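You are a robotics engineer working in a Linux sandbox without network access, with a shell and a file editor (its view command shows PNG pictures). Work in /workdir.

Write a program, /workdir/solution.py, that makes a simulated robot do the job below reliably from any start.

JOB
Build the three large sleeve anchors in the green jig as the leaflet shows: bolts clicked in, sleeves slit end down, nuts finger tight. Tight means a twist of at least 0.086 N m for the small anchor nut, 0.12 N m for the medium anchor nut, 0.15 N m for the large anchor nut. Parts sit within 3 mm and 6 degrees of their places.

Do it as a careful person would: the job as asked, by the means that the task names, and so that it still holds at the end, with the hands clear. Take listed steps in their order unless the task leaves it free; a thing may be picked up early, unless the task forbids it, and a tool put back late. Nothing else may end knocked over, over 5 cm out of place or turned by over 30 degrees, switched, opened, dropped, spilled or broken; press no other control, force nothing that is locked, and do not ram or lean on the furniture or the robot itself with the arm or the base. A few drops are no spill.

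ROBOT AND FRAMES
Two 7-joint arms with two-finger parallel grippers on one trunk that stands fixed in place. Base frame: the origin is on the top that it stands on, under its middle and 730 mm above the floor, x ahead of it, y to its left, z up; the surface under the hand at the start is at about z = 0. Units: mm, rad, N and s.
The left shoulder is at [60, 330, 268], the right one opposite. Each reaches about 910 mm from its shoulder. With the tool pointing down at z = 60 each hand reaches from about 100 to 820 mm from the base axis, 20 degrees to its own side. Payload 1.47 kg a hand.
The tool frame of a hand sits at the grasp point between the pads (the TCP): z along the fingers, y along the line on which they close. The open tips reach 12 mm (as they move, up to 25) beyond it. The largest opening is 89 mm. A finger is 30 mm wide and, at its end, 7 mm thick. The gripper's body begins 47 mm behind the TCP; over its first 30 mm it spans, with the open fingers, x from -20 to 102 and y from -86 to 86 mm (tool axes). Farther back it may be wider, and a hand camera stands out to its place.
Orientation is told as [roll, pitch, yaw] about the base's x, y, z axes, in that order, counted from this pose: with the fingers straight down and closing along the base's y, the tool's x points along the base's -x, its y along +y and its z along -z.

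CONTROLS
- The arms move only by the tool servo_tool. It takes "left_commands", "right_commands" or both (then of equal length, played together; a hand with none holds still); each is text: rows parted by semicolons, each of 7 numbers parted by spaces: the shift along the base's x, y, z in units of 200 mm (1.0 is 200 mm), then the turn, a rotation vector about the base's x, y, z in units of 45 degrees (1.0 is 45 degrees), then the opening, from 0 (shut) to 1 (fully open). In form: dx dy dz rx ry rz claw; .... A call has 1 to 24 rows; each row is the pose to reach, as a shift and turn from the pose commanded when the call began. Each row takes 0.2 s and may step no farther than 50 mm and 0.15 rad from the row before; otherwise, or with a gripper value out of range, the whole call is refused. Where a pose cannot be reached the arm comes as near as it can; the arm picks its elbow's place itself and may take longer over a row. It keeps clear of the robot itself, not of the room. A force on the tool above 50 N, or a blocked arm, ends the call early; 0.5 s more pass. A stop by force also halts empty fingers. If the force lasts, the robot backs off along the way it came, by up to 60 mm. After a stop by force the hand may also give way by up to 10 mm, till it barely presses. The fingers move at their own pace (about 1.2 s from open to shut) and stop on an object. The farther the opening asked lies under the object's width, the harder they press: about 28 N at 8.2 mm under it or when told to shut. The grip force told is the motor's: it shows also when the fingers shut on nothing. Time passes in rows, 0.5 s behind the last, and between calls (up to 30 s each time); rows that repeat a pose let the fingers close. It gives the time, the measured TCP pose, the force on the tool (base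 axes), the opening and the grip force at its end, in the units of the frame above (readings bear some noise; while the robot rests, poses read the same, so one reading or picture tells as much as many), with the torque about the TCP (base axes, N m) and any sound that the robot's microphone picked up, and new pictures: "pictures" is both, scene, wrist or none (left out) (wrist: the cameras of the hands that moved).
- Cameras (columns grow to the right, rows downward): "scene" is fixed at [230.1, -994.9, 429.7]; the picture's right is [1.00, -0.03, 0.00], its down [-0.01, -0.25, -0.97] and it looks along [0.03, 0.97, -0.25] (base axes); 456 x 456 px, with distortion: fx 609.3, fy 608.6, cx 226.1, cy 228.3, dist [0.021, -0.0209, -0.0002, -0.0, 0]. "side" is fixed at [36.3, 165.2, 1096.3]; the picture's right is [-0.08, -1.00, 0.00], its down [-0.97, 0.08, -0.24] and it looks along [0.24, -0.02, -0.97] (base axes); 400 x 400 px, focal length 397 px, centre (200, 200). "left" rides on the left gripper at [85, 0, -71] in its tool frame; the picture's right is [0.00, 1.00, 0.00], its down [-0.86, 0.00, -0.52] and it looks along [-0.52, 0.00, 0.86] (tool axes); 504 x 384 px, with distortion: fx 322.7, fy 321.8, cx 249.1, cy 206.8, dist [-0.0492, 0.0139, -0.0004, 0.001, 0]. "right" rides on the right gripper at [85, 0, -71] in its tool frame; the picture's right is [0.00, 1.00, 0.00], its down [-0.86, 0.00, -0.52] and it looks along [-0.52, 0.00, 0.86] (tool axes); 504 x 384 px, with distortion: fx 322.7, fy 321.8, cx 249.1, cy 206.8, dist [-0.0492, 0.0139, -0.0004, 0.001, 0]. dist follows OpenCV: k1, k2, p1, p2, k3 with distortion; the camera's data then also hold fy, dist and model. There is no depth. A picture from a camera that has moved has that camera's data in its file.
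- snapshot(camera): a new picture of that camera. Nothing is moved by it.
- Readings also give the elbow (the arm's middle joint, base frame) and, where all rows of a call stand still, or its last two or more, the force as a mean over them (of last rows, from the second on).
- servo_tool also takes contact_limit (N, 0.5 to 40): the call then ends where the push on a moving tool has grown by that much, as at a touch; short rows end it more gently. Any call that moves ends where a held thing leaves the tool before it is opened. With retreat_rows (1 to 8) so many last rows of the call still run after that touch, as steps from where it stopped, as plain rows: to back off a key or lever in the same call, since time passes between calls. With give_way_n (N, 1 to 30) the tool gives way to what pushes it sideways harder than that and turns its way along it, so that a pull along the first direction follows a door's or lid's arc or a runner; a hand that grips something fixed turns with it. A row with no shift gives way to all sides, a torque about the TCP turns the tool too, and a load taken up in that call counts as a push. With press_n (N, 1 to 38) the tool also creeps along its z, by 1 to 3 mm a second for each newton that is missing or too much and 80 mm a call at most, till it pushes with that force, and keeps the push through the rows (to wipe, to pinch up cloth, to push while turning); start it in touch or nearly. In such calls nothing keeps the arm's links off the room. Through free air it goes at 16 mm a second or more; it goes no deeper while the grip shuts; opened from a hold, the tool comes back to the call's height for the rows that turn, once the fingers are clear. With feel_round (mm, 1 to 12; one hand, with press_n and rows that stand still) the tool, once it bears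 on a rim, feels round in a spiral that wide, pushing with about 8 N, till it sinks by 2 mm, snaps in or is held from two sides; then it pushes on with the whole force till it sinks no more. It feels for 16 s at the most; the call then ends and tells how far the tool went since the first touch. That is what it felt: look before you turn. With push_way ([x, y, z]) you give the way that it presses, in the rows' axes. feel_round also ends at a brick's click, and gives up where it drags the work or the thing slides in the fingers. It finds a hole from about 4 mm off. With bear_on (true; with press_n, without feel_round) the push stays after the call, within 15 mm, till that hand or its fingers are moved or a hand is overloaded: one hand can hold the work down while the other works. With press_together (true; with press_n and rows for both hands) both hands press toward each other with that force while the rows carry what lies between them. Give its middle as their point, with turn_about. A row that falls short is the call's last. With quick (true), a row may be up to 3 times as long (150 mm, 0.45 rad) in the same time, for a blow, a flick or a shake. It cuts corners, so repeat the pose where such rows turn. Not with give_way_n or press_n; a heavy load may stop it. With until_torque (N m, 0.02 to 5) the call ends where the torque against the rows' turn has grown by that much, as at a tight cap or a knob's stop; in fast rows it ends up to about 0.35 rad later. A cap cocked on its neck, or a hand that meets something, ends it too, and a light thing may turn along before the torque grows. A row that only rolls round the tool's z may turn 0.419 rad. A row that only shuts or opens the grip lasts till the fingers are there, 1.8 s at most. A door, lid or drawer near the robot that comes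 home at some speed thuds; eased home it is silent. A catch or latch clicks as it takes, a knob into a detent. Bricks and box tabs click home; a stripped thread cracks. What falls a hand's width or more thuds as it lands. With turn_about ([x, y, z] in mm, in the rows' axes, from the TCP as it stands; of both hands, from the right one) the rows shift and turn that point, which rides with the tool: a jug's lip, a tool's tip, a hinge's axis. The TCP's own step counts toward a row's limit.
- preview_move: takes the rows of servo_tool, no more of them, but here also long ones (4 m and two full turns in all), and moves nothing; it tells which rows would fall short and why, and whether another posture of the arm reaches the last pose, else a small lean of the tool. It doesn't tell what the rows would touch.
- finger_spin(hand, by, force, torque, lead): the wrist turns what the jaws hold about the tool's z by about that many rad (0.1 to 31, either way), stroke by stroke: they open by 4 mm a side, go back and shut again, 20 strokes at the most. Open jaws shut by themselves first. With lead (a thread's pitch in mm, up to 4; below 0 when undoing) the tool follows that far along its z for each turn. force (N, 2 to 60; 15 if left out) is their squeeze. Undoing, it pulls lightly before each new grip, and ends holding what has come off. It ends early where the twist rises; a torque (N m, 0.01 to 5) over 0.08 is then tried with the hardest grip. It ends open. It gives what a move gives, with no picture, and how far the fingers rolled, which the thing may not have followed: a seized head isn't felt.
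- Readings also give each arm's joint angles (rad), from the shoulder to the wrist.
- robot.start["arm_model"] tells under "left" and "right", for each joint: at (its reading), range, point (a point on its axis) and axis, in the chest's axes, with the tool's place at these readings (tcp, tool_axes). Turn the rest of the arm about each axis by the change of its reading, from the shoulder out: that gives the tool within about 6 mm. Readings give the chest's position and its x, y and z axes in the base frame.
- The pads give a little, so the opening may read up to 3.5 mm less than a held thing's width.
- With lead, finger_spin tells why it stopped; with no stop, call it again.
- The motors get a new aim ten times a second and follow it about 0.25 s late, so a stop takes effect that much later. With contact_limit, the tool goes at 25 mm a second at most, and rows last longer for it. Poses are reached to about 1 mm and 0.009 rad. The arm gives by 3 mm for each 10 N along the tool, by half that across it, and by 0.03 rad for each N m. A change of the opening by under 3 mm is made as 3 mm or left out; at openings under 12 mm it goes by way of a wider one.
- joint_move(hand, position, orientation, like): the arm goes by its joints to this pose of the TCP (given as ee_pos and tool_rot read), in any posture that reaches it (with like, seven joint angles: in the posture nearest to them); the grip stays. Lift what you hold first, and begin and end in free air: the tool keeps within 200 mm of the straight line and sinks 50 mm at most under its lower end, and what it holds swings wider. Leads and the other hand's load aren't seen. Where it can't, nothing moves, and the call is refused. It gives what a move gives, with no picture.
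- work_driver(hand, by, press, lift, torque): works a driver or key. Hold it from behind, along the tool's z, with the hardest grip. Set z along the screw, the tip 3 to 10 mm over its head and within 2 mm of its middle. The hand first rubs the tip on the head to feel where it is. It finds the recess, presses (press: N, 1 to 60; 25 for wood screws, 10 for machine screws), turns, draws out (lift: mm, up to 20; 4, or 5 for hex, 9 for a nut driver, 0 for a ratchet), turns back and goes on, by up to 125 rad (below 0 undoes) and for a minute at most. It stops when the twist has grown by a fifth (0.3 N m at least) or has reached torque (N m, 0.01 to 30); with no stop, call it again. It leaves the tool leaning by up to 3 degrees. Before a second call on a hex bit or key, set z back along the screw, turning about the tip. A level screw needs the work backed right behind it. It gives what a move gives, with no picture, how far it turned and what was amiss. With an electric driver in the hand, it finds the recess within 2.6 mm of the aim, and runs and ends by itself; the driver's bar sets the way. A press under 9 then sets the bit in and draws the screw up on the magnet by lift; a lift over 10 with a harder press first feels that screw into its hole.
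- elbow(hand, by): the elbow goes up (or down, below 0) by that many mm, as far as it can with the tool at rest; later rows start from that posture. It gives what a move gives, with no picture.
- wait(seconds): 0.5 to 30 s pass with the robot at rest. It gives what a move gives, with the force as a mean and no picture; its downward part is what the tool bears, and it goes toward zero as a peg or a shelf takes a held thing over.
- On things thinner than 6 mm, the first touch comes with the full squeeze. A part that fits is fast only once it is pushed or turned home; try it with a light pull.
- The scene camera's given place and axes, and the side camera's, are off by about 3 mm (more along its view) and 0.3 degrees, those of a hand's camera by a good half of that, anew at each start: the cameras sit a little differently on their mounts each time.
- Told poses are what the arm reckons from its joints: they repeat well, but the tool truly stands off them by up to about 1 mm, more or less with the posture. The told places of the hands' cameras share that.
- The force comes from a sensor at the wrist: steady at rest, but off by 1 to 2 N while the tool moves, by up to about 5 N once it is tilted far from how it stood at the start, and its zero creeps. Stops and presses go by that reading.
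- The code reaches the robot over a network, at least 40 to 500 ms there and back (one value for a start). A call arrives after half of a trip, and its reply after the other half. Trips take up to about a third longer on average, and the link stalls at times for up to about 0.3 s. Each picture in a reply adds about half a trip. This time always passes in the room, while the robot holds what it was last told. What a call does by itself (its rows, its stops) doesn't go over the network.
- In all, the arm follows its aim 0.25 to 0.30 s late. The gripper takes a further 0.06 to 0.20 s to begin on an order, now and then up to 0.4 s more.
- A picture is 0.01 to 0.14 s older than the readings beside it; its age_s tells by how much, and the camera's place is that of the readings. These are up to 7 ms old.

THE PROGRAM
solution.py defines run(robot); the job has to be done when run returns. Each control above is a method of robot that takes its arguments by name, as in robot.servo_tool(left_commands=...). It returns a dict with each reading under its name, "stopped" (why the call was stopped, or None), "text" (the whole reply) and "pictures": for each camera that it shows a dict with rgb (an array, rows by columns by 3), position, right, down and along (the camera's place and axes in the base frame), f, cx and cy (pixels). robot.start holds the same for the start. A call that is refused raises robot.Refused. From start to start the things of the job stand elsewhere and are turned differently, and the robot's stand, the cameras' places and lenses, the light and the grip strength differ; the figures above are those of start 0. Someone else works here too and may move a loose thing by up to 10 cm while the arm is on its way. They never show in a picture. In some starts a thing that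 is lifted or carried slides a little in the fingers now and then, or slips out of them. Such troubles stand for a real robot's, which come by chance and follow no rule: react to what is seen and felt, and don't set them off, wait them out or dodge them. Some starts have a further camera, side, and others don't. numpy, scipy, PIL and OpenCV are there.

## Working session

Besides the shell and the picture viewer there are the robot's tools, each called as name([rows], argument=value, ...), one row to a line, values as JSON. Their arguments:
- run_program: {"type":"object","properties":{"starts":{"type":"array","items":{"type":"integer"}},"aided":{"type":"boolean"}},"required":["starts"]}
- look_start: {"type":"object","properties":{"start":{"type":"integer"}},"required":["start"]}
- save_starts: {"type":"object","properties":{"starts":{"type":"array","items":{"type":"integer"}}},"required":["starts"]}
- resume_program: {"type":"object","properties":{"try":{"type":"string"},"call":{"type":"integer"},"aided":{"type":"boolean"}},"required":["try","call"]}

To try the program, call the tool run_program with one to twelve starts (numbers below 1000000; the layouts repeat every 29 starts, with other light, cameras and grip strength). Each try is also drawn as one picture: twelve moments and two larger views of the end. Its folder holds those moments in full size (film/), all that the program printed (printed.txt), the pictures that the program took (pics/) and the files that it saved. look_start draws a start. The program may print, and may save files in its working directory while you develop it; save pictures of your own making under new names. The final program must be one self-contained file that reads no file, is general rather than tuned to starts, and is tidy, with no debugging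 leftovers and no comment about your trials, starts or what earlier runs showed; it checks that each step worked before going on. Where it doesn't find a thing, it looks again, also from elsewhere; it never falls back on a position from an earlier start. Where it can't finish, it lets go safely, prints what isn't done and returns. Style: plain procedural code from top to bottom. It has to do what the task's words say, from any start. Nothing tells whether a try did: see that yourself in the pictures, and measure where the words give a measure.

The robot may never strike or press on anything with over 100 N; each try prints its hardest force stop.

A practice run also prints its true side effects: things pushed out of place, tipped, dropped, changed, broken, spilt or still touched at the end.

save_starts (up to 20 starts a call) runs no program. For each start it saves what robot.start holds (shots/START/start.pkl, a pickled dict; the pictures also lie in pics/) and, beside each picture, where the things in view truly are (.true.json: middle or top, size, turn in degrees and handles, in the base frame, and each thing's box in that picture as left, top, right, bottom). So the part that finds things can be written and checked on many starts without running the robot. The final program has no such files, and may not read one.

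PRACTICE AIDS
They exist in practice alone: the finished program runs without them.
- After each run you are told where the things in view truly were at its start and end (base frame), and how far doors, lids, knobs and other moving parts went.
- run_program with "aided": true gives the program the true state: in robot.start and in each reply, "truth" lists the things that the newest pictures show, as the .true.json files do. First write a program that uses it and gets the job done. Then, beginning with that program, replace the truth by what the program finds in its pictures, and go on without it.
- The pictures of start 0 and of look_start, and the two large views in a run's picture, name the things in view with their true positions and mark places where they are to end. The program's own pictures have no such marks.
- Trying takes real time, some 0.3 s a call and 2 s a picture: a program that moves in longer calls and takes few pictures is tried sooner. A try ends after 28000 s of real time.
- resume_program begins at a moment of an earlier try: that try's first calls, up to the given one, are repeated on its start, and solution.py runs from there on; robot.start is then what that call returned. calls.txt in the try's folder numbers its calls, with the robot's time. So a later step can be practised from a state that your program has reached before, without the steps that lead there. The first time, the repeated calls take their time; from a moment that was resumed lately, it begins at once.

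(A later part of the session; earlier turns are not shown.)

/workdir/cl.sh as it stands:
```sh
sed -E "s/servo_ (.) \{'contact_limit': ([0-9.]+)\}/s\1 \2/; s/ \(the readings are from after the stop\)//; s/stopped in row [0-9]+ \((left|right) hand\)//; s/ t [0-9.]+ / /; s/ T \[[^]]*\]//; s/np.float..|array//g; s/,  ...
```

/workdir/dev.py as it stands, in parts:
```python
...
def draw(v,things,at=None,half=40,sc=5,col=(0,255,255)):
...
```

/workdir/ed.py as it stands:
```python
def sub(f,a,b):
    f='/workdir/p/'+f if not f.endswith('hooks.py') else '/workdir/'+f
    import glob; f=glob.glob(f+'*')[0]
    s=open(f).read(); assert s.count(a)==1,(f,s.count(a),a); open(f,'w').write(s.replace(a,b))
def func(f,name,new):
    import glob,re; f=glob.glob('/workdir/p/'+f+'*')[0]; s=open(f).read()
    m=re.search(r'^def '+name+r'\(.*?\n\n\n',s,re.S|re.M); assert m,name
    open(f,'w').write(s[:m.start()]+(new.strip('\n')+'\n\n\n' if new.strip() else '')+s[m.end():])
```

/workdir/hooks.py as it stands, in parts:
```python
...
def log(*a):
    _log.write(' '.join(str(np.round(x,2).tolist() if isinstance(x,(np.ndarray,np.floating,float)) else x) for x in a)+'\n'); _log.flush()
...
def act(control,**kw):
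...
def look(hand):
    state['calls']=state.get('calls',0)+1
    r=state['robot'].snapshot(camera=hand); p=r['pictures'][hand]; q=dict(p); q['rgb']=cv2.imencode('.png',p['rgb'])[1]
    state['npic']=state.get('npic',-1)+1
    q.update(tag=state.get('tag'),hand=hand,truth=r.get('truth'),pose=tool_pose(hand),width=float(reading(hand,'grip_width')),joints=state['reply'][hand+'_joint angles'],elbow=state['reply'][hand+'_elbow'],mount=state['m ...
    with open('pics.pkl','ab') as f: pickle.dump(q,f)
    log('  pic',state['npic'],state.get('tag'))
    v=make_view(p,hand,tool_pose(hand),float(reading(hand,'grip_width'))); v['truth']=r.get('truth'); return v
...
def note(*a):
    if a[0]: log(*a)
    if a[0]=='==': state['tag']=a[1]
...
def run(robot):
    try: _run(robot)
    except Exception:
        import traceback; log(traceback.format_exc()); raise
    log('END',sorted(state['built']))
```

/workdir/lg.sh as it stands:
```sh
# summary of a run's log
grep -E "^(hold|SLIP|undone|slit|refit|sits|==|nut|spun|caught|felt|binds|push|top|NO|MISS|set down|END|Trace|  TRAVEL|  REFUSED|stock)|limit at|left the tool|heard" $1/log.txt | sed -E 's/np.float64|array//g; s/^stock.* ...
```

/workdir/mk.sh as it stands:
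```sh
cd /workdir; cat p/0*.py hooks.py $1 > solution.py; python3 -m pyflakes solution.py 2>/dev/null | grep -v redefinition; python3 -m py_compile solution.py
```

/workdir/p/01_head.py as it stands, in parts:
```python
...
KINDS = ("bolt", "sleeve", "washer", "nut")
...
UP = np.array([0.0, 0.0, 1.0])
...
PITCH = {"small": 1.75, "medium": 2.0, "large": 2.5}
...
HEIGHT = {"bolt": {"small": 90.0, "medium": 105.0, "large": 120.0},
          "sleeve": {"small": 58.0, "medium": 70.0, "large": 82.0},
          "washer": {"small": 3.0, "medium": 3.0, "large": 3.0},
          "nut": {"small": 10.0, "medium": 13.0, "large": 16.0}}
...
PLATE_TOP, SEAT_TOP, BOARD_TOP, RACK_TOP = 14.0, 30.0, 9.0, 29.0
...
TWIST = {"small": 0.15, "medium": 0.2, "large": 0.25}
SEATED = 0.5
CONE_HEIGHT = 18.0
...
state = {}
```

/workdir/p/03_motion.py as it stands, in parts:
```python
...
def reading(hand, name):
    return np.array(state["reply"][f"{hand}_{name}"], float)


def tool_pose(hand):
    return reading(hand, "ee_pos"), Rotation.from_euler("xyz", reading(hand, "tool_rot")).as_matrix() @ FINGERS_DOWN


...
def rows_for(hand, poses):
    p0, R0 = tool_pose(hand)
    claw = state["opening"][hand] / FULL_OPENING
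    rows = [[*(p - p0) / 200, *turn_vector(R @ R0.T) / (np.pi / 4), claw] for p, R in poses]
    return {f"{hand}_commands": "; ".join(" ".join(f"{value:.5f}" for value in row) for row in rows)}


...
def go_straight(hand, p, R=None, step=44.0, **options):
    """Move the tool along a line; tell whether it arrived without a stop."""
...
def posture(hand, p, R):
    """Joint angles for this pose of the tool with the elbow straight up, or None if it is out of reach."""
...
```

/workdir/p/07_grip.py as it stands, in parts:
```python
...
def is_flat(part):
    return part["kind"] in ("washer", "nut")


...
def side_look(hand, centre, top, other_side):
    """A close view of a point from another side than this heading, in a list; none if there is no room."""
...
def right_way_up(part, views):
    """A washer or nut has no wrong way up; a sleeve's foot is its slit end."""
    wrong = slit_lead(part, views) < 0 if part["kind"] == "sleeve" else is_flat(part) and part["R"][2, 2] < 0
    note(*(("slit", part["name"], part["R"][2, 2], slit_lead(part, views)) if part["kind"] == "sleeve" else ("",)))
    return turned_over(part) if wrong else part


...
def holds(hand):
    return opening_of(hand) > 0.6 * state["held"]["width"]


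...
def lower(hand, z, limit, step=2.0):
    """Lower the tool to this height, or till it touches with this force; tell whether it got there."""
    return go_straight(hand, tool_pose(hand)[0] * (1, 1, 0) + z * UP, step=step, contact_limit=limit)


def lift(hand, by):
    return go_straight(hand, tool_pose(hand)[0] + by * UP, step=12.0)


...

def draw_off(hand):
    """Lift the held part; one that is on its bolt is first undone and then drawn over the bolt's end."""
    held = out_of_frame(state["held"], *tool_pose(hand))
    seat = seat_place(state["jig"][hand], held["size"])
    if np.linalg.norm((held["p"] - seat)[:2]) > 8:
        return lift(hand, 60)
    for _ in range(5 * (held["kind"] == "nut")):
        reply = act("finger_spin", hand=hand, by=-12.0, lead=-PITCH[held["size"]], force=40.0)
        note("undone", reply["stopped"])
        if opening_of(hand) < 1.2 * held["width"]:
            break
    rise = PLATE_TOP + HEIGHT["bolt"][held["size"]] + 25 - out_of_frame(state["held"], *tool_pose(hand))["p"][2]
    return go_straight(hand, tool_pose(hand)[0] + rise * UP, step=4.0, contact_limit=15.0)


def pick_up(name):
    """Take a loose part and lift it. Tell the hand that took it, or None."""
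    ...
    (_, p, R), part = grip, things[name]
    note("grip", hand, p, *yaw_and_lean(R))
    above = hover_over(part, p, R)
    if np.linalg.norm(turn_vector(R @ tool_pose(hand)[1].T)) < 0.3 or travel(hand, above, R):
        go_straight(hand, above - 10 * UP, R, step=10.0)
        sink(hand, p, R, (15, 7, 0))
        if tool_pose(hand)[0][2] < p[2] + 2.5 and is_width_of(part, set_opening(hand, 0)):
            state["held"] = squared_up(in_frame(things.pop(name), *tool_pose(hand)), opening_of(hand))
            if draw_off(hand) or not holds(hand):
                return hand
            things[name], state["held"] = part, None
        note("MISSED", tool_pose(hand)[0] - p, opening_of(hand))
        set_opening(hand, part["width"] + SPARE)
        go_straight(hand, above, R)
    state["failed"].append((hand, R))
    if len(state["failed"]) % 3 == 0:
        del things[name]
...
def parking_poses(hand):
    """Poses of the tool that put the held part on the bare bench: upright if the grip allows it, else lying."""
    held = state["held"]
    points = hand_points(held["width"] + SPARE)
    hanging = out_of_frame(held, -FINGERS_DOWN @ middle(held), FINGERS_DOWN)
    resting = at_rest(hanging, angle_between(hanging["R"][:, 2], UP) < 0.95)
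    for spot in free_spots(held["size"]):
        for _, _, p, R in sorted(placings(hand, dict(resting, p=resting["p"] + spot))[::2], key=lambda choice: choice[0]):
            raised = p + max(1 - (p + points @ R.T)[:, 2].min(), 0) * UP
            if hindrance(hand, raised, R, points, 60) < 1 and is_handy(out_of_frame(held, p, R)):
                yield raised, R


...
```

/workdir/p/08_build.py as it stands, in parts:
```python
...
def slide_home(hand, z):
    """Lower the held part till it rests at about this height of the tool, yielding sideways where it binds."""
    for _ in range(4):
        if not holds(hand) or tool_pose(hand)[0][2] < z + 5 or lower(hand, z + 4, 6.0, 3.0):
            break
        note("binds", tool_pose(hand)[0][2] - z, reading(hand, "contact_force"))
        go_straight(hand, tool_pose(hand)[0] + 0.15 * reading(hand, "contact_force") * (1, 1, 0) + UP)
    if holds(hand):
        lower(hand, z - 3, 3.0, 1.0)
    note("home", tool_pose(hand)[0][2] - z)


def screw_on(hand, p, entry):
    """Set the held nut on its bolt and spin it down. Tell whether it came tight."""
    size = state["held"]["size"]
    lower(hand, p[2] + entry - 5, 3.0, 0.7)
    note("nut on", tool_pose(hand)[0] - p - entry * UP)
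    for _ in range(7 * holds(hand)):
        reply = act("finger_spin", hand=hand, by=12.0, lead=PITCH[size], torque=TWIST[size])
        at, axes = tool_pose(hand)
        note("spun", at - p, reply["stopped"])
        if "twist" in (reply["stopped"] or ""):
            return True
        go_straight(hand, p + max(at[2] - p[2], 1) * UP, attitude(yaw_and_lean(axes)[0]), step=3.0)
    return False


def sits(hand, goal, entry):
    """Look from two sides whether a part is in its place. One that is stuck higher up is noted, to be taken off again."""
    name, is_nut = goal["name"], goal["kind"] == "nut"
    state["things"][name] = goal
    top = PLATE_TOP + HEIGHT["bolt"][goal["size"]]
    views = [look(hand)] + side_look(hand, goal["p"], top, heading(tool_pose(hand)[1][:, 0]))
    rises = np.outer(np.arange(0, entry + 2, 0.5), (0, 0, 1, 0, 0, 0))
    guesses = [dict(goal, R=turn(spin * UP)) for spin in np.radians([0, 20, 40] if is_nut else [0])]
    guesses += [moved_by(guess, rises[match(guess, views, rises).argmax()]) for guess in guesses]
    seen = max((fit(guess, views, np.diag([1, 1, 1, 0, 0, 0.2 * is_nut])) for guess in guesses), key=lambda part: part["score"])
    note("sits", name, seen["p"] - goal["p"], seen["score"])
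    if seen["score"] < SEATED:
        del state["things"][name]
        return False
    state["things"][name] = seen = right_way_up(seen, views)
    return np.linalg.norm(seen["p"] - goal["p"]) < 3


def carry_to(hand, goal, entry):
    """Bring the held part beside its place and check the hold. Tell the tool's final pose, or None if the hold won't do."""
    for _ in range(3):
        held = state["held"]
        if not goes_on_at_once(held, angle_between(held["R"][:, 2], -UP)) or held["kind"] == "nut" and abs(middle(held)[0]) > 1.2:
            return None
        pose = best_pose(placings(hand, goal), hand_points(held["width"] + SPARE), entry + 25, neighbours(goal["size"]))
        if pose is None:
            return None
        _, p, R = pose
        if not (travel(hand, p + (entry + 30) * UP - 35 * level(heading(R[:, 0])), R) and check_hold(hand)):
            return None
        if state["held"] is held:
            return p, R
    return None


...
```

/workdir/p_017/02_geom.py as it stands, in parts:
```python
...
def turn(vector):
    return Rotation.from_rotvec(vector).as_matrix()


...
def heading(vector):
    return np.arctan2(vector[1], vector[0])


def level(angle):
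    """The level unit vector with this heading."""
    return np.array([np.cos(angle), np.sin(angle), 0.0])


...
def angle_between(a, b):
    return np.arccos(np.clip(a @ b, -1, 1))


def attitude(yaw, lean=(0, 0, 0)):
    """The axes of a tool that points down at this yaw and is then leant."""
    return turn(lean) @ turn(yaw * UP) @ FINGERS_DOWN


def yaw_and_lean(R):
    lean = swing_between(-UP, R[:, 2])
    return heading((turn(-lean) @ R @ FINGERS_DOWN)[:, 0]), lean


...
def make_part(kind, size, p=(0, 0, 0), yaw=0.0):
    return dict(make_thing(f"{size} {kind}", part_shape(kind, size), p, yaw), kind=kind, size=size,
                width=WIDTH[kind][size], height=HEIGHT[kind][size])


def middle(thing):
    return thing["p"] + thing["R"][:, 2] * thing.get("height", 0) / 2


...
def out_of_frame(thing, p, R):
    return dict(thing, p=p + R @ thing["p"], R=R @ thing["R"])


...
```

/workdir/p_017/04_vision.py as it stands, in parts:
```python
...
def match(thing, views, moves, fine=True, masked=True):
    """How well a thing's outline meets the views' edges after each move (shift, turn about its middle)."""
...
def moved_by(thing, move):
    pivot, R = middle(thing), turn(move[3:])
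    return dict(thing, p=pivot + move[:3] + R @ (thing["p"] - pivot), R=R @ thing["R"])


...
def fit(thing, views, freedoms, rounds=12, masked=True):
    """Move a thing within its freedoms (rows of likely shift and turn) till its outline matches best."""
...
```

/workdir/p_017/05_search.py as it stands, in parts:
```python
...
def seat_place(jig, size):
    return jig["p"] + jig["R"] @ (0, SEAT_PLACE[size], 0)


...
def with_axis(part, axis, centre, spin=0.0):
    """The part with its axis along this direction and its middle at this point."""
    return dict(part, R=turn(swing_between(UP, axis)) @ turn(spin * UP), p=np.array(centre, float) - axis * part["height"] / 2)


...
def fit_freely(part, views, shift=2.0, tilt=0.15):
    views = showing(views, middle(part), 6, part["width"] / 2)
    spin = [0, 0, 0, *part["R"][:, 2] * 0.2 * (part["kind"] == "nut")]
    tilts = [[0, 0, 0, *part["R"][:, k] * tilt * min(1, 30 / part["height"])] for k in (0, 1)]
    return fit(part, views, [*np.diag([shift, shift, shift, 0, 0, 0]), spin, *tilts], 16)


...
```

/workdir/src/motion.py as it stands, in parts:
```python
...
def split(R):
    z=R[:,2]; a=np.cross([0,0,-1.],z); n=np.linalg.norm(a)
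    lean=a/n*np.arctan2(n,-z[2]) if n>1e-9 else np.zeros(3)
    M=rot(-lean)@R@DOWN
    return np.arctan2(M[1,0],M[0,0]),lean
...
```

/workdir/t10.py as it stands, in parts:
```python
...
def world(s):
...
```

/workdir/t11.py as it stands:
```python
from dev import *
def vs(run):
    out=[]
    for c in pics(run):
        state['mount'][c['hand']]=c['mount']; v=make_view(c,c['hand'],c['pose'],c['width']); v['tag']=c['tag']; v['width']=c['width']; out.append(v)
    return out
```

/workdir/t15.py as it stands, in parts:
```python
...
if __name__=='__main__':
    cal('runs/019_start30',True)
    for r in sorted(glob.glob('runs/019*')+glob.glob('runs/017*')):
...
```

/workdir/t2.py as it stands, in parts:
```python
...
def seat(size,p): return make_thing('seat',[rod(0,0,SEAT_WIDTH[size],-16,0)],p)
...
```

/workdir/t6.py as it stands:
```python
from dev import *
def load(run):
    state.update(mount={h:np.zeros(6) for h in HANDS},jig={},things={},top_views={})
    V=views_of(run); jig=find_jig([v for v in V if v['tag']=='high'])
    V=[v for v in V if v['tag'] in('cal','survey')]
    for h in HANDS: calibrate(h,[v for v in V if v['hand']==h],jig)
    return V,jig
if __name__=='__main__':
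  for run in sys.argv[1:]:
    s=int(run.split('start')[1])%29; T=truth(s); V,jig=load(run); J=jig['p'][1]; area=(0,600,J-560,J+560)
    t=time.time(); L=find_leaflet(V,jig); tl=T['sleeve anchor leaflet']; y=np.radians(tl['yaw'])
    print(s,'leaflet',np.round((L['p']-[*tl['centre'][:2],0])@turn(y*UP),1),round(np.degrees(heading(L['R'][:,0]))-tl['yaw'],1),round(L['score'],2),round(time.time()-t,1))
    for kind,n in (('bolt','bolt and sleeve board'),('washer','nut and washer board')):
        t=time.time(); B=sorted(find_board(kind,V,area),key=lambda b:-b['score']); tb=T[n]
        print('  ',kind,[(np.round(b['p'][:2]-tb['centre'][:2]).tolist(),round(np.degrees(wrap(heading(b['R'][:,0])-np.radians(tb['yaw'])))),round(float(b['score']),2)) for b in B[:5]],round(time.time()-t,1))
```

```bash
cd /workdir && cat > e1.py <<'E'
from ed import *
func('08','enter','''
def ease(hand):
    """Yield to what pushes the tool sideways, and take some of the weight off."""
    go_straight(hand, tool_pose(hand)[0] + 0.15 * reading(hand, "contact_force") * (1, 1, 2))


def feel_in(hand):
    """Feel round on a rim or on the bolt's end till the held part finds its way."""
    act("servo_tool", **rows_for(hand, [tool_pose(hand)] * 2), press_n=7.0, feel_round=4.0, push_way=[0, 0, -1])
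    ease(hand)


def enter(hand, p, R, entry):
    """Bring the held part past the rim or end that lies this high above its place, feeling for the way if it catches."""
    for _ in range(2):
        if lower(hand, p[2] + entry - 8, 3.0, 1.0) or not holds(hand):
            return True
        note("caught", tool_pose(hand)[0] - p - entry * UP)
        feel_in(hand)
        note("felt", tool_pose(hand)[0] - p - entry * UP)
        if tool_pose(hand)[0][2] < p[2] + entry - 7 or not holds(hand):
            return True
        go_straight(hand, p + (entry + 6) * UP, R, step=5.0)
    return False
''')
sub('08','''        go_straight(hand, tool_pose(hand)[0] + 0.15 * reading(hand, "contact_force") * (1, 1, 0) + UP)
''','''        ease(hand)
''')
func('08','screw_on','''
def screw_on(hand, p, entry):
    """Centre the held nut on its bolt and spin it down. Tell whether it came tight."""
    size = state["held"]["size"]
    lower(hand, p[2] + entry - 9, 3.0, 0.7)
    note("nut on", tool_pose(hand)[0] - p - entry * UP)
    if not holds(hand):
        return False
    feel_in(hand)
    note("felt", tool_pose(hand)[0] - p - entry * UP, reading(hand, "contact_force"))
    centre = tool_pose(hand)[0] * (1, 1, 0)
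    for _ in range(7):
        before = tool_pose(hand)[0][2]
        reply = act("finger_spin", hand=hand, by=12.0, lead=PITCH[size], torque=TWIST[size])
        at, axes = tool_pose(hand)
        note("spun", at - p, reply["stopped"])
        if "twist" in (reply["stopped"] or ""):
            return True
        if at[2] > max(before - 1, p[2] + entry - 2):
            break
        go_straight(hand, centre + max(at[2], p[2] + 1) * UP, attitude(yaw_and_lean(axes)[0]), step=3.0)
    return False
''')
sub('08','''    note("sits", name, seen["p"] - goal["p"], seen["score"])
''','''    if seen["score"] < SEATED and is_flat(goal):
        seen = max([seen] + [hanging_on(goal, entry, views, angle) for angle in np.arange(8) * np.pi / 4], key=lambda part: part["score"])
    note("sits", name, seen["p"] - goal["p"], seen["score"])
''')
sub('08','''def sits(''','''def hanging_on(goal, entry, views, angle):
    """A washer or nut as the views show it, if it hangs aslant on the bolt's end towards this heading."""
    axis = turn(0.5 * np.cross(UP, level(angle))) @ UP
    centre = goal["p"] + entry * UP + 0.15 * goal["width"] * level(angle) + 0.3 * goal["height"] * axis
    return max((fit_freely(with_axis(goal, axis, centre, spin), views, 3.0) for spin in (0, 0.5)), key=lambda part: part["score"])


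def sits(''')
func('07','draw_off','''
def draw_off(hand):
    """Lift the held part; one that is on its bolt is undone and drawn over the end. Tell whether it came free."""
    held = out_of_frame(state["held"], *tool_pose(hand))
    rise = PLATE_TOP + HEIGHT["bolt"][held["size"]] + 25 - held["p"][2]
    if np.linalg.norm((held["p"] - seat_place(state["jig"][hand], held["size"]))[:2]) > 4 or held["R"][2, 2] < 0.98:
        lift(hand, 60)
        return True
    goal = tool_pose(hand)[0] + rise * UP
    for _ in range(6 * (held["kind"] == "nut")):
        reply = act("finger_spin", hand=hand, by=-12.0, lead=-PITCH[held["size"]], force=40.0)
        note("undone", reply["stopped"])
        if "come off" in (reply["stopped"] or ""):
            break
    return go_straight(hand, goal, step=4.0, contact_limit=15.0) or not holds(hand)
''')
sub('07','if draw_off(hand) or not holds(hand):','if draw_off(hand):')
sub('08','''        held = state["held"]
        if not goes_on_at_once''','''        held = state["held"]
        if not holds(hand) or not goes_on_at_once''')
sub('08','''angle_between(held["R"][:, 2], -UP)) or held["kind"] == "nut" and abs(middle(held)[0]) > 1.2:
            return None
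''','''angle_between(held["R"][:, 2], -UP)):
            return None
        if held["kind"] == "nut" and abs(middle(held)[0]) > 1.2:
            return None
''')
sub('hooks.py',"    log('END',sorted(state['built']))","    import resource; log('END',sorted(state['built']),resource.getrusage(0).ru_maxrss//1024,'MB')")
E
python3 e1.py && sh mk.sh && cat > t16.py <<'E'
from t10 import *
from t11 import vs
import re
V=vs('runs/019_start30'); views=V[76:78]
goal=make_part('nut','large',(288.3,233.3,117)); t0=time.time()
F=[hanging_on(goal,17,views,a) for a in np.arange(8)*np.pi/4]
for f in F: print(np.round(middle(f),1),np.round(f['R'][:,2],2),round(f['score'],2))
print(time.time()-t0)
b=max(F,key=lambda f:f['score'])
cv2.imwrite('v/a.png',np.hstack([draw(v,[b],(290,235,134),50,4) for v in views])[...,::-1])
# absent scores
for run in ['runs/019_start33','runs/019_start38','runs/019_start41']:
    V=vs(run); last=[]; out=[]
    for l in open(run+'/log.txt'):
        w=l.split()
        if not w: continue
        if w[0]=='pic': last=(last+[int(w[1])])[-2:]
        if w[0]=='aim': seat=np.array(eval(re.search(r'\[.*?\]',l)[0]))
        if w[0]=='sits' and w[2] in('sleeve','washer'):
            size,kind=w[1:3]; k=KINDS[KINDS.index(kind)+1]
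            foot=PLATE_TOP+sum([CONE_HEIGHT,HEIGHT['sleeve'][size],3][:KINDS.index(k)])
            goal=make_part(k,size,(*seat[:2],foot)); entry=PLATE_TOP+HEIGHT['bolt'][size]-foot
            out.append((k[0]+size[0],round(max(hanging_on(goal,entry,[V[i] for i in last],a)['score'] for a in np.arange(8)*np.pi/4),2)))
    print(out)
E
python3 t16.py | sed 's/np.float64//g'
```

```text
[295.9 235.5 134.4] [0.71 0.08 0.7 ] 0.91
[295.9 235.5 134.4] [0.71 0.09 0.7 ] 0.91
[290.3 233.  131.8] [0.03 0.25 0.97] 0.48
[279.5 232.2 133.3] [-0.31  0.02  0.95] 0.32
[280.2 232.6 132.9] [-0.48 -0.15  0.86] 0.33
[278.9 233.1 135.8] [-0.34 -0.24  0.91] 0.34
[285.3 231.  144.4] [-0.12 -0.69  0.71] 0.28
[292.9 234.5 128.7] [0.15 0.01 0.99] 0.48
0.897489070892334
[('wl', (0.38)), ('wm', (0.49)), ('ws', (0.51)), ('nl', (0.58)), ('nm', (0.41)), ('ns', (0.54))]
[('wl', (0.41)), ('wm', (0.41)), ('ws', (0.4)), ('nl', (0.39)), ('nm', (0.45)), ('ns', (0.73))]
[('wl', (0.38)), ('wm', (0.32)), ('ws', (0.38)), ('nl', (0.35)), ('nm', (0.39)), ('ns', (0.55))]
```

```bash
cd /workdir && cat > e1.py <<'E'
from ed import *
func('08','hanging_on','''
def hanging_on(goal, entry, views):
    """A washer or nut as the views show it, if it hangs aslant on the bolt's end; else None."""
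    fits = []
    for angle, spin in product(np.arange(8) * np.pi / 4, (0, 0.5)):
        axis = turn(0.6 * np.cross(UP, level(angle))) @ UP
        centre = goal["p"] + entry * UP + 0.15 * goal["width"] * level(angle) + 0.2 * goal["height"] * axis
        fits.append(fit_freely(with_axis(goal, axis, centre, spin), views, 3.0))
    return max((part for part in fits if part["score"] > 0.72 and part["R"][2, 2] < 0.98), key=lambda part: part["score"], default=None)
''')
func('08','sits','''
def sits(hand, goal, entry):
    """Look from two sides whether a part is in its place. One that is stuck higher up is noted, to be taken off again."""
    things, name, is_nut = state["things"], goal["name"], goal["kind"] == "nut"
    things[name] = goal
    top = PLATE_TOP + HEIGHT["bolt"][goal["size"]]
    views = [look(hand)] + side_look(hand, goal["p"], top, heading(tool_pose(hand)[1][:, 0]))
    rises = np.outer(np.arange(0, entry + 2, 0.5), (0, 0, 1, 0, 0, 0))
    guesses = [dict(goal, R=turn(spin * UP)) for spin in np.radians([0, 20, 40] if is_nut else [0])]
    guesses += [moved_by(guess, rises[match(guess, views, rises).argmax()]) for guess in guesses]
    seen = max((fit(guess, views, np.diag([1, 1, 1, 0, 0, 0.2 * is_nut])) for guess in guesses), key=lambda part: part["score"])
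    note("sits", name, seen["p"] - goal["p"], seen["score"])
    if seen["score"] > SEATED:
        things[name] = right_way_up(seen, views)
        return np.linalg.norm(things[name]["p"] - goal["p"]) < 3
    things[name] = is_flat(goal) and hanging_on(goal, entry, views)
    if not things[name]:
        del things[name]
    return False
''')
E
python3 e1.py && sh mk.sh
```

```text
(no output)
```

run_program(starts=[30,34,39,46,48,50,51,52,53])

```text
start 30: the program ran to its end; ended at 1238 s after 456 calls; force stops 0; side effects: none; picture: runs/022_start30/film.png
truly, at the start (base frame, mm): small slit sleeve middle [366.0, 354.0, 29.0], turned -35.0 degrees; small anchor washer middle [203.0, -19.0, 19.0], turned -99.0 degrees; medium slit sleeve middle [188.0, 393.0, 35.0], turned 90.0 degrees; medium anchor washer middle [224.0, 111.0, 19.0], turned -99.0 degrees; large slit sleeve middle [362.0, 447.0, 41.0], turned 149.0 degrees; large anchor washer middle [214.0, 46.0, 19.0], turned -99.0 degrees; small cone bolt middle [214.0, 567.0, 54.0], turned -117.0 degrees; small anchor nut middle [389.0, 297.0, 5.0], turned -120.0 degrees; medium cone bolt middle [265.0, 664.0, 62.0], turned -117.0 degrees; medium anchor nut middle [198.0, 263.0, 6.0], turned 61.0 degrees; large cone bolt middle [239.0, 615.0, 69.0], turned -117.0 degrees; large anchor nut middle [406.0, 168.0, 8.0], turned -129.0 degrees; bolt and sleeve board middle [208.0, 632.0, 15.0], turned -117.0 degrees; nut and washer board middle [179.0, 51.0, 11.0], turned -99.0 degrees
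truly, at the end (base frame, mm): small slit sleeve middle [289.0, 405.0, 61.0], turned -24.0 degrees; small anchor washer middle [289.0, 405.0, 92.0], turned -50.0 degrees; medium slit sleeve middle [290.0, 321.0, 67.0], turned 46.0 degrees; medium anchor washer middle [290.0, 321.0, 104.0], turned -39.0 degrees; large slit sleeve middle [290.0, 235.0, 73.0], turned 104.0 degrees; large anchor washer middle [290.0, 235.0, 116.0], turned -72.0 degrees; small cone bolt middle [290.0, 405.0, 59.0], turned -162.0 degrees; small anchor nut middle [290.0, 405.0, 98.0], turned -49.0 degrees; medium cone bolt middle [290.0, 320.0, 67.0], turned -166.0 degrees; medium anchor nut middle [290.0, 320.0, 111.0], turned 134.0 degrees; large cone bolt middle [290.0, 235.0, 74.0], turned 160.0 degrees; large anchor nut middle [290.0, 235.0, 125.0], turned 46.0 degrees

start 34: the program ran to its end; ended at 1244 s after 420 calls; force stops 0; side effects: none; picture: runs/022_start34/film.png
truly, at the start (base frame, mm): small slit sleeve middle [187.0, 602.0, 29.0], turned -48.0 degrees; small anchor washer middle [227.0, -175.0, 19.0], turned -117.0 degrees; medium slit sleeve middle [181.0, 280.0, 35.0], turned -47.0 degrees; medium anchor washer middle [286.0, -57.0, 19.0], turned -117.0 degrees; large slit sleeve middle [273.0, 534.0, 50.0], turned 72.0 degrees; large anchor washer middle [257.0, -116.0, 19.0], turned -117.0 degrees; small cone bolt middle [382.0, 494.0, 54.0], turned -75.0 degrees; small anchor nut middle [415.0, 71.0, 5.0], turned -55.0 degrees; medium cone bolt middle [354.0, 600.0, 62.0], turned -75.0 degrees; medium anchor nut middle [221.0, 132.0, 6.0], turned 106.0 degrees; large cone bolt middle [368.0, 547.0, 69.0], turned -75.0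 degrees; large anchor nut middle [397.0, -12.0, 8.0], turned -39.0 degrees; bolt and sleeve board middle [335.0, 538.0, 15.0], turned -75.0 degrees; sleeve anchor leaflet middle [587.0, 219.0, 133.0], turned -101.0 degrees; nut and washer board middle [225.0, -100.0, 11.0], turned -117.0 degrees
truly, at the end (base frame, mm): small slit sleeve middle [290.0, 305.0, 61.0], turned -107.0 degrees; small anchor washer middle [290.0, 304.0, 92.0], turned -43.0 degrees; medium slit sleeve middle [290.0, 220.0, 67.0], turned -31.0 degrees; medium anchor washer middle [289.0, 220.0, 104.0], turned -86.0 degrees; large slit sleeve middle [290.0, 135.0, 73.0], turned -18.0 degrees; large anchor washer middle [290.0, 135.0, 116.0], turned -102.0 degrees; small cone bolt middle [290.0, 305.0, 59.0], turned -105.0 degrees; small anchor nut middle [290.0, 305.0, 98.0], turned 116.0 degrees; medium cone bolt middle [290.0, 220.0, 67.0], turned -148.0 degrees; medium anchor nut middle [290.0, 220.0, 111.0], turned -135.0 degrees; large cone bolt middle [290.0, 135.0, 74.0], turned -149.0 degrees; large anchor nut middle [290.0, 135.0, 125.0], turned 167.0 degrees

start 39: the program ran to its end; ended at 1449 s after 479 calls; force stops 0; side effects: none; picture: runs/022_start39/film.png
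truly, at the start (base frame, mm): small slit sleeve middle [453.0, 410.0, 29.0], turned -3.0 degrees; small anchor washer middle [390.0, -359.0, 19.0], turned -94.0 degrees; medium slit sleeve middle [388.0, 463.0, 35.0], turned 166.0 degrees; medium anchor washer middle [399.0, -227.0, 19.0], turned -94.0 degrees; large slit sleeve middle [153.0, 5.0, 41.0], turned -63.0 degrees; large anchor washer middle [394.0, -293.0, 19.0], turned -94.0 degrees; small cone bolt middle [281.0, 264.0, 54.0], turned -87.0 degrees; small anchor nut middle [168.0, 53.0, 5.0], turned -95.0 degrees; medium cone bolt middle [276.0, 374.0, 62.0], turned -87.0 degrees; medium anchor nut middle [112.0, -146.0, 6.0], turned 174.0 degrees; large cone bolt middle [278.0, 319.0, 69.0], turned -87.0 degrees; large anchor nut middle [397.0, -102.0, 8.0], turned 82.0 degrees; sleeve anchor leaflet middle [587.0, 91.0, 133.0], turned -84.0 degrees; bolt and sleeve board middle [243.0, 317.0, 15.0], turned -87.0 degrees; nut and washer board middle [359.0, -290.0, 11.0], turned -94.0 degrees
truly, at the end (base frame, mm): small slit sleeve middle [290.0, 105.0, 61.0], turned -62.0 degrees; small anchor washer middle [290.0, 105.0, 92.0], turned -43.0 degrees; medium slit sleeve middle [290.0, 21.0, 67.0], turned 92.0 degrees; medium anchor washer middle [290.0, 21.0, 104.0], turned -48.0 degrees; large slit sleeve middle [290.0, -65.0, 73.0], turned -93.0 degrees; large anchor washer middle [290.0, -64.0, 116.0], turned -49.0 degrees; small cone bolt middle [290.0, 105.0, 59.0], turned -122.0 degrees; small anchor nut middle [290.0, 105.0, 98.0], turned -41.0 degrees; medium cone bolt middle [290.0, 20.0, 67.0], turned -163.0 degrees; medium anchor nut middle [290.0, 20.0, 111.0], turned -117.0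 degrees; large cone bolt middle [290.0, -65.0, 74.0], turned -139.0 degrees; large anchor nut middle [290.0, -65.0, 125.0], turned -118.0 degrees

start 46: the program ran to its end; ended at 1318 s after 479 calls; force stops 0; side effects: none; picture: runs/022_start46/film.png
truly, at the start (base frame, mm): small slit sleeve middle [407.0, 514.0, 29.0], turned 176.0 degrees; small anchor washer middle [345.0, -126.0, 19.0], turned -90.0 degrees; medium slit sleeve middle [186.0, 671.0, 10.0], turned -152.0 degrees; medium anchor washer middle [345.0, 6.0, 19.0], turned -90.0 degrees; large slit sleeve middle [352.0, 526.0, 41.0], turned -70.0 degrees; large anchor washer middle [345.0, -60.0, 19.0], turned -90.0 degrees; small cone bolt middle [271.0, 495.0, 54.0], turned -62.0 degrees; small anchor nut middle [365.0, 185.0, 5.0], turned 53.0 degrees; medium cone bolt middle [220.0, 593.0, 62.0], turned -62.0 degrees; medium anchor nut middle [526.0, -63.0, 6.0], turned 85.0 degrees; large cone bolt middle [245.0, 544.0, 69.0], turned -62.0 degrees; large anchor nut middle [114.0, -86.0, 8.0], turned -153.0 degrees; sleeve anchor leaflet middle [595.0, 249.0, 133.0], turned -99.0 degrees; nut and washer board middle [310.0, -60.0, 11.0], turned -90.0 degrees; bolt and sleeve board middle [214.0, 528.0, 15.0], turned -62.0 degrees
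truly, at the end (base frame, mm): small slit sleeve middle [289.0, 305.0, 61.0], turned 137.0 degrees; small anchor washer middle [290.0, 304.0, 92.0], turned -36.0 degrees; medium slit sleeve middle [290.0, 220.0, 67.0], turned -123.0 degrees; medium anchor washer middle [290.0, 220.0, 104.0], turned -75.0 degrees; large slit sleeve middle [290.0, 134.0, 73.0], turned -145.0 degrees; large anchor washer middle [291.0, 135.0, 116.0], turned -75.0 degrees; small cone bolt middle [290.0, 305.0, 59.0], turned -100.0 degrees; small anchor nut middle [290.0, 305.0, 98.0], turned -176.0 degrees; medium cone bolt middle [290.0, 220.0, 67.0], turned -153.0 degrees; medium anchor nut middle [290.0, 220.0, 111.0], turned 49.0 degrees; large cone bolt middle [290.0, 135.0, 74.0], turned -144.0 degrees; large anchor nut middle [290.0, 135.0, 125.0], turned 151.0 degrees

start 48: the program ran to its end; ended at 1329 s after 473 calls; force stops 0; side effects: none; picture: runs/022_start48/film.png
truly, at the start (base frame, mm): small slit sleeve middle [217.0, 258.0, 8.0], turned -93.0 degrees; small anchor washer middle [290.0, -351.0, 19.0], turned -79.0 degrees; medium slit sleeve middle [378.0, 131.0, 35.0], turned 136.0 degrees; medium anchor washer middle [266.0, -221.0, 19.0], turned -79.0 degrees; large slit sleeve middle [144.0, -1.0, 41.0], turned 109.0 degrees; large anchor washer middle [278.0, -286.0, 19.0], turned -79.0 degrees; small cone bolt middle [358.0, 269.0, 54.0], turned -94.0 degrees; small anchor nut middle [437.0, 3.0, 5.0], turned -156.0 degrees; medium cone bolt middle [366.0, 379.0, 62.0], turned -94.0 degrees; medium anchor nut middle [376.0, -1.0, 6.0], turned -150.0 degrees; large cone bolt middle [362.0, 324.0, 69.0], turned -94.0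 degrees; large anchor nut middle [389.0, -210.0, 8.0], turned 20.0 degrees; sleeve anchor leaflet middle [597.0, -6.0, 133.0], turned -85.0 degrees; bolt and sleeve board middle [327.0, 327.0, 15.0], turned -94.0 degrees; nut and washer board middle [243.0, -293.0, 11.0], turned -79.0 degrees
truly, at the end (base frame, mm): small slit sleeve middle [290.0, 105.0, 61.0], turned 151.0 degrees; small anchor washer middle [290.0, 105.0, 92.0], turned -19.0 degrees; medium slit sleeve middle [290.0, 20.0, 67.0], turned 105.0 degrees; medium anchor washer middle [290.0, 21.0, 104.0], turned -49.0 degrees; large slit sleeve middle [290.0, -66.0, 73.0], turned 53.0 degrees; large anchor washer middle [290.0, -65.0, 116.0], turned -148.0 degrees; small cone bolt middle [290.0, 105.0, 59.0], turned -124.0 degrees; small anchor nut middle [290.0, 105.0, 98.0], turned 11.0 degrees; medium cone bolt middle [290.0, 20.0, 67.0], turned -158.0 degrees; medium anchor nut middle [290.0, 20.0, 111.0], turned -176.0 degrees; large cone bolt middle [290.0, -65.0, 74.0], turned -160.0 degrees; large anchor nut middle [290.0, -65.0, 125.0], turned -112.0 degrees

start 50: the program ran to its end; ended at 1177 s after 433 calls; force stops 0; side effects: none; picture: runs/022_start50/film.png
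truly, at the start (base frame, mm): small slit sleeve middle [162.0, 200.0, 29.0], turned -100.0 degrees; small anchor washer middle [231.0, -358.0, 19.0], turned -89.0 degrees; medium slit sleeve middle [519.0, 310.0, 35.0], turned 176.0 degrees; medium anchor washer middle [227.0, -226.0, 19.0], turned -89.0 degrees; large slit sleeve middle [242.0, 191.0, 50.0], turned 167.0 degrees; large anchor washer middle [229.0, -292.0, 19.0], turned -89.0 degrees; small cone bolt middle [345.0, 195.0, 54.0], turned -90.0 degrees; small anchor nut middle [170.0, -85.0, 5.0], turned 137.0 degrees; medium cone bolt middle [345.0, 305.0, 62.0], turned -90.0 degrees; medium anchor nut middle [478.0, -329.0, 6.0], turned 163.0 degrees; large cone bolt middle [345.0, 250.0, 69.0], turned -90.0 degrees; large anchor nut middle [380.0, 14.0, 8.0], turned -141.0 degrees; bolt and sleeve board middle [310.0, 250.0, 15.0], turned -90.0 degrees; sleeve anchor leaflet middle [537.0, -74.0, 133.0], turned -95.0 degrees; nut and washer board middle [194.0, -292.0, 11.0], turned -89.0 degrees
truly, at the end (base frame, mm): small slit sleeve middle [290.0, 55.0, 61.0], turned -100.0 degrees; small anchor washer middle [290.0, 55.0, 92.0], turned -14.0 degrees; medium slit sleeve middle [290.0, -30.0, 67.0], turned 116.0 degrees; medium anchor washer middle [290.0, -30.0, 104.0], turned -73.0 degrees; large slit sleeve middle [291.0, -115.0, 73.0], turned 136.0 degrees; large anchor washer middle [290.0, -115.0, 116.0], turned -74.0 degrees; small cone bolt middle [290.0, 55.0, 59.0], turned -105.0 degrees; small anchor nut middle [290.0, 55.0, 98.0], turned -179.0 degrees; medium cone bolt middle [290.0, -30.0, 67.0], turned -150.0 degrees; medium anchor nut middle [290.0, -30.0, 111.0],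 turned 7.0 degrees; large cone bolt middle [290.0, -115.0, 74.0], turned -137.0 degrees; large anchor nut middle [290.0, -115.0, 125.0], turned -69.0 degrees

start 51: the program ran to its end; ended at 875 s after 497 calls; force stops 0; side effects: none; picture: runs/022_start51/film.png
truly, at the start (base frame, mm): small slit sleeve middle [49.0, 544.0, 29.0], turned 97.0 degrees; small anchor washer middle [297.0, -176.0, 19.0], turned -90.0 degrees; medium slit sleeve middle [328.0, 102.0, 35.0], turned -145.0 degrees; medium anchor washer middle [296.0, -44.0, 19.0], turned -90.0 degrees; large slit sleeve middle [158.0, 178.0, 41.0], turned -5.0 degrees; large anchor washer middle [297.0, -110.0, 19.0], turned -90.0 degrees; small cone bolt middle [326.0, 398.0, 54.0], turned -92.0 degrees; small anchor nut middle [353.0, 177.0, 5.0], turned -25.0 degrees; medium cone bolt middle [329.0, 508.0, 62.0], turned -92.0 degrees; medium anchor nut middle [195.0, -265.0, 6.0], turned -17.0 degrees; large cone bolt middle [328.0, 453.0, 69.0], turned -92.0 degrees; large anchor nut middle [76.0, -199.0, 8.0], turned 29.0 degrees; sleeve anchor leaflet middle [528.0, 244.0, 133.0], turned -77.0 degrees; bolt and sleeve board middle [293.0, 454.0, 15.0], turned -92.0 degrees; nut and washer board middle [262.0, -110.0, 11.0], turned -90.0 degrees
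truly, at the end (base frame, mm): small slit sleeve middle [350.0, 274.0, 29.0], turned -18.0 degrees; small anchor washer middle [297.0, -176.0, 19.0], turned -90.0 degrees; medium slit sleeve middle [240.0, 170.0, 67.0], turned -146.0 degrees; medium anchor washer middle [296.0, -44.0, 19.0], turned -90.0 degrees; large slit sleeve middle [240.0, 85.0, 73.0], turned 25.0 degrees; large anchor washer middle [297.0, -110.0, 19.0], turned -90.0 degrees; small cone bolt middle [240.0, 255.0, 59.0], turned -130.0 degrees; small anchor nut middle [353.0, 177.0, 5.0], turned -25.0 degrees; medium cone bolt middle [240.0, 170.0, 67.0], turned -167.0 degrees; medium anchor nut middle [195.0, -265.0, 6.0], turned -17.0 degrees; large cone bolt middle [240.0, 85.0, 74.0], turned 176.0 degrees; large anchor nut middle [76.0, -199.0, 8.0], turned 29.0 degrees
Stopped: the small sleeve could not be put in its place. Not done: small sleeve, large washer, medium washer, small washer, large nut, medium nut, small nut

start 52: the program ran to its end; ended at 1261 s after 461 calls; force stops 0; side effects: none; picture: runs/022_start52/film.png
truly, at the start (base frame, mm): small slit sleeve middle [360.0, 112.0, 29.0], turned 42.0 degrees; small anchor washer middle [360.0, -340.0, 19.0], turned -92.0 degrees; medium slit sleeve middle [160.0, 247.0, 35.0], turned -84.0 degrees; medium anchor washer middle [364.0, -208.0, 19.0], turned -92.0 degrees; large slit sleeve middle [200.0, 189.0, 41.0], turned -141.0 degrees; large anchor washer middle [362.0, -274.0, 19.0], turned -92.0 degrees; small cone bolt middle [369.0, 300.0, 54.0], turned -67.0 degrees; small anchor nut middle [117.0, -224.0, 5.0], turned -3.0 degrees; medium cone bolt middle [325.0, 401.0, 62.0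], turned -67.0 degrees; medium anchor nut middle [258.0, -344.0, 15.0], turned 141.0 degrees; large cone bolt middle [347.0, 350.0, 69.0], turned -67.0 degrees; large anchor nut middle [126.0, -169.0, 8.0], turned 8.0 degrees; nut and washer board middle [327.0, -273.0, 11.0], turned -92.0 degrees; sleeve anchor leaflet middle [589.0, -3.0, 133.0], turned -87.0 degrees; bolt and sleeve board middle [315.0, 337.0, 15.0], turned -67.0 degrees
truly, at the end (base frame, mm): small slit sleeve middle [290.0, 105.0, 61.0], turned 27.0 degrees; small anchor washer middle [290.0, 105.0, 92.0], turned -33.0 degrees; medium slit sleeve middle [290.0, 20.0, 67.0], turned -101.0 degrees; medium anchor washer middle [290.0, 20.0, 104.0], turned -47.0 degrees; large slit sleeve middle [290.0, -64.0, 73.0], turned -140.0 degrees; large anchor washer middle [289.0, -65.0, 116.0], turned -62.0 degrees; small cone bolt middle [290.0, 105.0, 59.0], turned -111.0 degrees; small anchor nut middle [290.0, 105.0, 98.0], turned -110.0 degrees; medium cone bolt middle [290.0, 20.0, 67.0], turned -142.0 degrees; medium anchor nut middle [290.0, 20.0, 111.0], turned 128.0 degrees; large cone bolt middle [290.0, -65.0, 74.0], turned -141.0 degrees; large anchor nut middle [290.0, -65.0, 125.0], turned -161.0 degrees

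start 53: the program ran to its end; ended at 1166 s after 413 calls; force stops 0; side effects: none; picture: runs/022_start53/film.png
truly, at the start (base frame, mm): small slit sleeve middle [387.0, 200.0, 29.0], turned 121.0 degrees; small anchor washer middle [345.0, -426.0, 19.0], turned -90.0 degrees; medium slit sleeve middle [388.0, 18.0, 35.0], turned -35.0 degrees; medium anchor washer middle [345.0, -294.0, 19.0], turned -90.0 degrees; large slit sleeve middle [112.0, -36.0, 41.0], turned 129.0 degrees; large anchor washer middle [345.0, -360.0, 19.0], turned -90.0 degrees; small cone bolt middle [282.0, 134.0, 54.0], turned -55.0 degrees; small anchor nut middle [278.0, -437.0, 14.0], turned 57.0 degrees; medium cone bolt middle [218.0, 224.0, 62.0], turned -55.0 degrees; medium anchor nut middle [179.0, -529.0, 6.0], turned -36.0 degrees; large cone bolt middle [250.0, 179.0, 69.0], turned -55.0 degrees; large anchor nut middle [374.0, -189.0, 8.0], turned 35.0 degrees; sleeve anchor leaflet middle [554.0, -28.0, 133.0], turned -97.0 degrees; blue stripper plate middle [232.0, -764.0, 5.0], turned -90.0 degrees; red top plate middle [316.0, -848.0, 6.0], turned -90.0 degrees; steel die plate middle [232.0, -898.0, 6.0], turned -90.0 degrees
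truly, at the end (base frame, mm): small slit sleeve middle [290.0, 5.0, 61.0], turned 75.0 degrees; small anchor washer middle [290.0, 5.0, 92.0], turned -15.0 degrees; medium slit sleeve middle [290.0, -80.0, 67.0], turned -33.0 degrees; medium anchor washer middle [290.0, -81.0, 104.0], turned -45.0 degrees; large slit sleeve middle [290.0, -165.0, 73.0], turned 159.0 degrees; large anchor washer middle [290.0, -166.0, 116.0], turned -60.0 degrees; small cone bolt middle [290.0, 5.0, 59.0], turned -55.0 degrees; small anchor nut middle [290.0, 5.0, 98.0], turned 164.0 degrees; medium cone bolt middle [290.0, -80.0, 67.0], turned -97.0 degrees; medium anchor nut middle [290.0, -80.0, 111.0], turned 63.0 degrees; large cone bolt middle [290.0, -165.0, 74.0], turned -99.0 degrees; large anchor nut middle [290.0, -165.0, 125.0], turned 107.0 degrees
```

```bash
cd /workdir; python3 ev.py 022; grep -h "^END" runs/022*/log.txt | grep -oE "[0-9]+ MB" | tr '\n' ' '; echo; awk '/== small sleeve/{n++} n>=1' runs/022_start51/log.txt | grep -E "^(==|refit|grip|hold|aim|set down|NO|MISS|  TRAVEL|  REF|caught|felt|sits|SLIP)" | sh cl.sh | cut -c1-130 | head -40
```

```text
022_start30 S12 |lb caught p28 p31* |mb caught p12* |sb p19* |ls caught |ms caught |ss caught |lw caught |mw caught |sw caught |ln slid(3.5,-1.0) |mn down+ |sn END11
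022_start34 S12 |lb p24* |mb caught p17* |sb p23* |ls |ms |ss caught |lw |mw |sw caught |ln |mn down+ |sn END11
022_start39 S12 |lb SLIP SLIPPED+S12+ caught p23* |mb p22* |sb caught p22* |ls |ms |ss |lw |mw |sw |ln |mn down+ slid(3.0,-1.1) |sn END11
022_start46 S12 |lb caught p24* |mb p15* |sb caught p18* |ls |ss |ms down+ down+ |lw |mw caught |sw |ln down+ |mn |sn down+ END11
022_start48 S12 |lb p25 p31* |mb caught p11* |sb p20* |ls |ms |ss down+ REF down+ |lw |mw |sw |ln |mn |sn END11
022_start50 S12 |lb caught p22* |mb p18* |sb p19* |ls |ms |ss |lw |mw |sw |ln |mn down+ |sn END11
022_start51 S12 |lb caught p24 p28* |mb p14* |sb caught p20* |ls |ms caught |ss down+ down+ down+ down+ down+ down+ down+ down+ down+ down+ down+ down+ down+ down+ down+ down END4
022_start52 S12 |lb p25* |mb p18* |sb p14* |ls |ms |ss |lw |mw |sw |ln LOST+S12+ |mn |sn down+ END11
022_start53 S12 |lb p24* |mb caught p20* |sb p12* |ls |ms |ss slid(2.5,0.8) caught |lw |mw |sw |ln |mn |sn END11
424 MB 424 MB 422 MB 423 MB 424 MB 422 MB 423 MB 424 MB 421 MB 
== small sleeve
refit small sleeve [49.87,543.85,0.02] [49.18,543.6,-0.0] 1.0 1.06
grip left [49.18,543.6,51.31] -1.57 [0.0,-0.0,0.0]
set down [349.83,274.57,50.6] 2.62 [-0.0,-0.0,0.0]
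hold small sleeve [0.5,0.8] 0.91 0.91
== small sleeve
refit small sleeve [350.17,274.3,0.0] [350.77,273.94,0.0] 1.0 1.06
grip left [350.77,273.94,51.31] 2.62 [0.0,0.0,-0.0]
set down [349.97,274.49,50.7] 2.62 [0.0,0.0,-0.0]
hold small sleeve [0.0,0.3] 0.94 0.94
== small sleeve
refit small sleeve [350.16,274.72,0.0] [349.96,274.86,0.0] 1.0 1.06
grip left [349.96,274.86,51.31] 2.62 [0.0,-0.0,0.0]
set down [350.3,274.3,51.4] 2.62 [-0.0,-0.0,0.0]
hold small sleeve [-0.5,0.3] 0.91 0.91
== small sleeve
refit small sleeve [350.4,274.48,0.0] [350.09,274.58,0.0] 1.0 1.05
grip left [350.09,274.58,51.31] 2.61 [0.0,0.0,-0.0]
set down [349.63,274.69,51.3] 2.62 [-0.0,-0.0,0.0]
hold small sleeve [-0.5,0.3] 0.96 0.96
== small sleeve
refit small sleeve [350.07,274.79,0.0] [350.36,274.81,0.18] 1.0 1.05
grip left [350.36,274.81,51.5] 2.62 [0.0,0.0,-0.0]
set down [350.3,274.3,50.81] 2.62 [-0.0,-0.0,0.0]
hold small sleeve [0.0,-0.2] 0.87 0.87
== small sleeve
refit small sleeve [350.15,274.05,0.0] [350.04,274.04,0.08] 1.0 1.05
grip left [350.04,274.04,51.4] 2.62 [-0.0,-0.0,0.0]
set down [349.96,274.5,51.52] 2.62 [-0.0,-0.0,0.0]
hold small sleeve [-0.5,0.3] 0.89 0.89
== small sleeve
refit small sleeve [350.5,274.37,-0.0] [350.64,274.1,0.02] 1.0 1.04
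grip left [350.64,274.1,51.34] 2.62 [0.0,0.0,-0.0]
set down [349.86,274.55,51.27] 2.62 [-0.0,-0.0,0.0]
hold small sleeve [-1.0,-0.2] 0.91 0.91
== small sleeve
refit small sleeve [350.13,274.1,0.0] [349.73,274.57,0.0] 1.0 1.05
grip left [349.73,274.57,51.31] 2.62 [-0.0,-0.0,0.0]
set down [349.57,274.72,51.5] 2.62 [-0.0,-0.01,0.0]
hold small sleeve [0.0,0.3] 0.95 0.95
```

```bash
cd /workdir && grep -E "^(==|grip|aim)" runs/022_start51/log.txt | sh cl.sh | head -15 | paste - - - | cut -c1-170; cat > t12.py <<'E'
from t10 import *
th=world(22)
for r in (170,195,230):
    print(r,[ (z,None if (j:=posture('left',np.array([60+r,330,z*1.0]),attitude(np.pi))) is None else round(float(j[3]),2)) for z in range(30,260,25)])
E
python3 t12.py
```

```text
== large bolt	grip left [327.83,452.94,122.31] -2.62 [0.0,-0.0,0.0]	aim [241.05,84.38,127.39] 2.09 [0.0,0.0,-0.0]
== medium bolt	grip left [329.31,508.66,106.7] -2.62 [0.0,-0.0,0.0]	aim [240.9,169.43,112.95] 2.36 [-0.0,-0.0,0.0]
== small bolt	grip left [325.87,397.63,91.76] -2.88 [0.0,-0.0,0.0]	aim [240.83,254.41,97.53] 2.62 [0.0,0.0,-0.0]
== large sleeve	grip left [158.01,175.93,75.12] 1.57 [0.15,-0.0,0.0]	aim [241.9,82.9,106.73] 2.09 [0.13,0.08,-0.0]
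== medium sleeve	grip left [328.8,102.0,63.37] 2.36 [0.0,-0.0,0.0]	aim [240.86,169.47,95.13] 2.36 [-0.0,-0.0,0.0]
170 [(30, None), (55, None), (80, None), (105, None), (130, 3.13), (155, 3.06), (180, 2.99), (205, 2.92), (230, 2.84), (255, 2.76)]
195 [(30, None), (55, None), (80, None), (105, 3.12), (130, 3.07), (155, 3.01), (180, 2.94), (205, 2.87), (230, 2.8), (255, 2.73)]
230 [(30, 3.09), (55, 3.08), (80, 3.05), (105, 3.02), (130, 2.97), (155, 2.92), (180, 2.86), (205, 2.8), (230, 2.73), (255, 2.66)]
```

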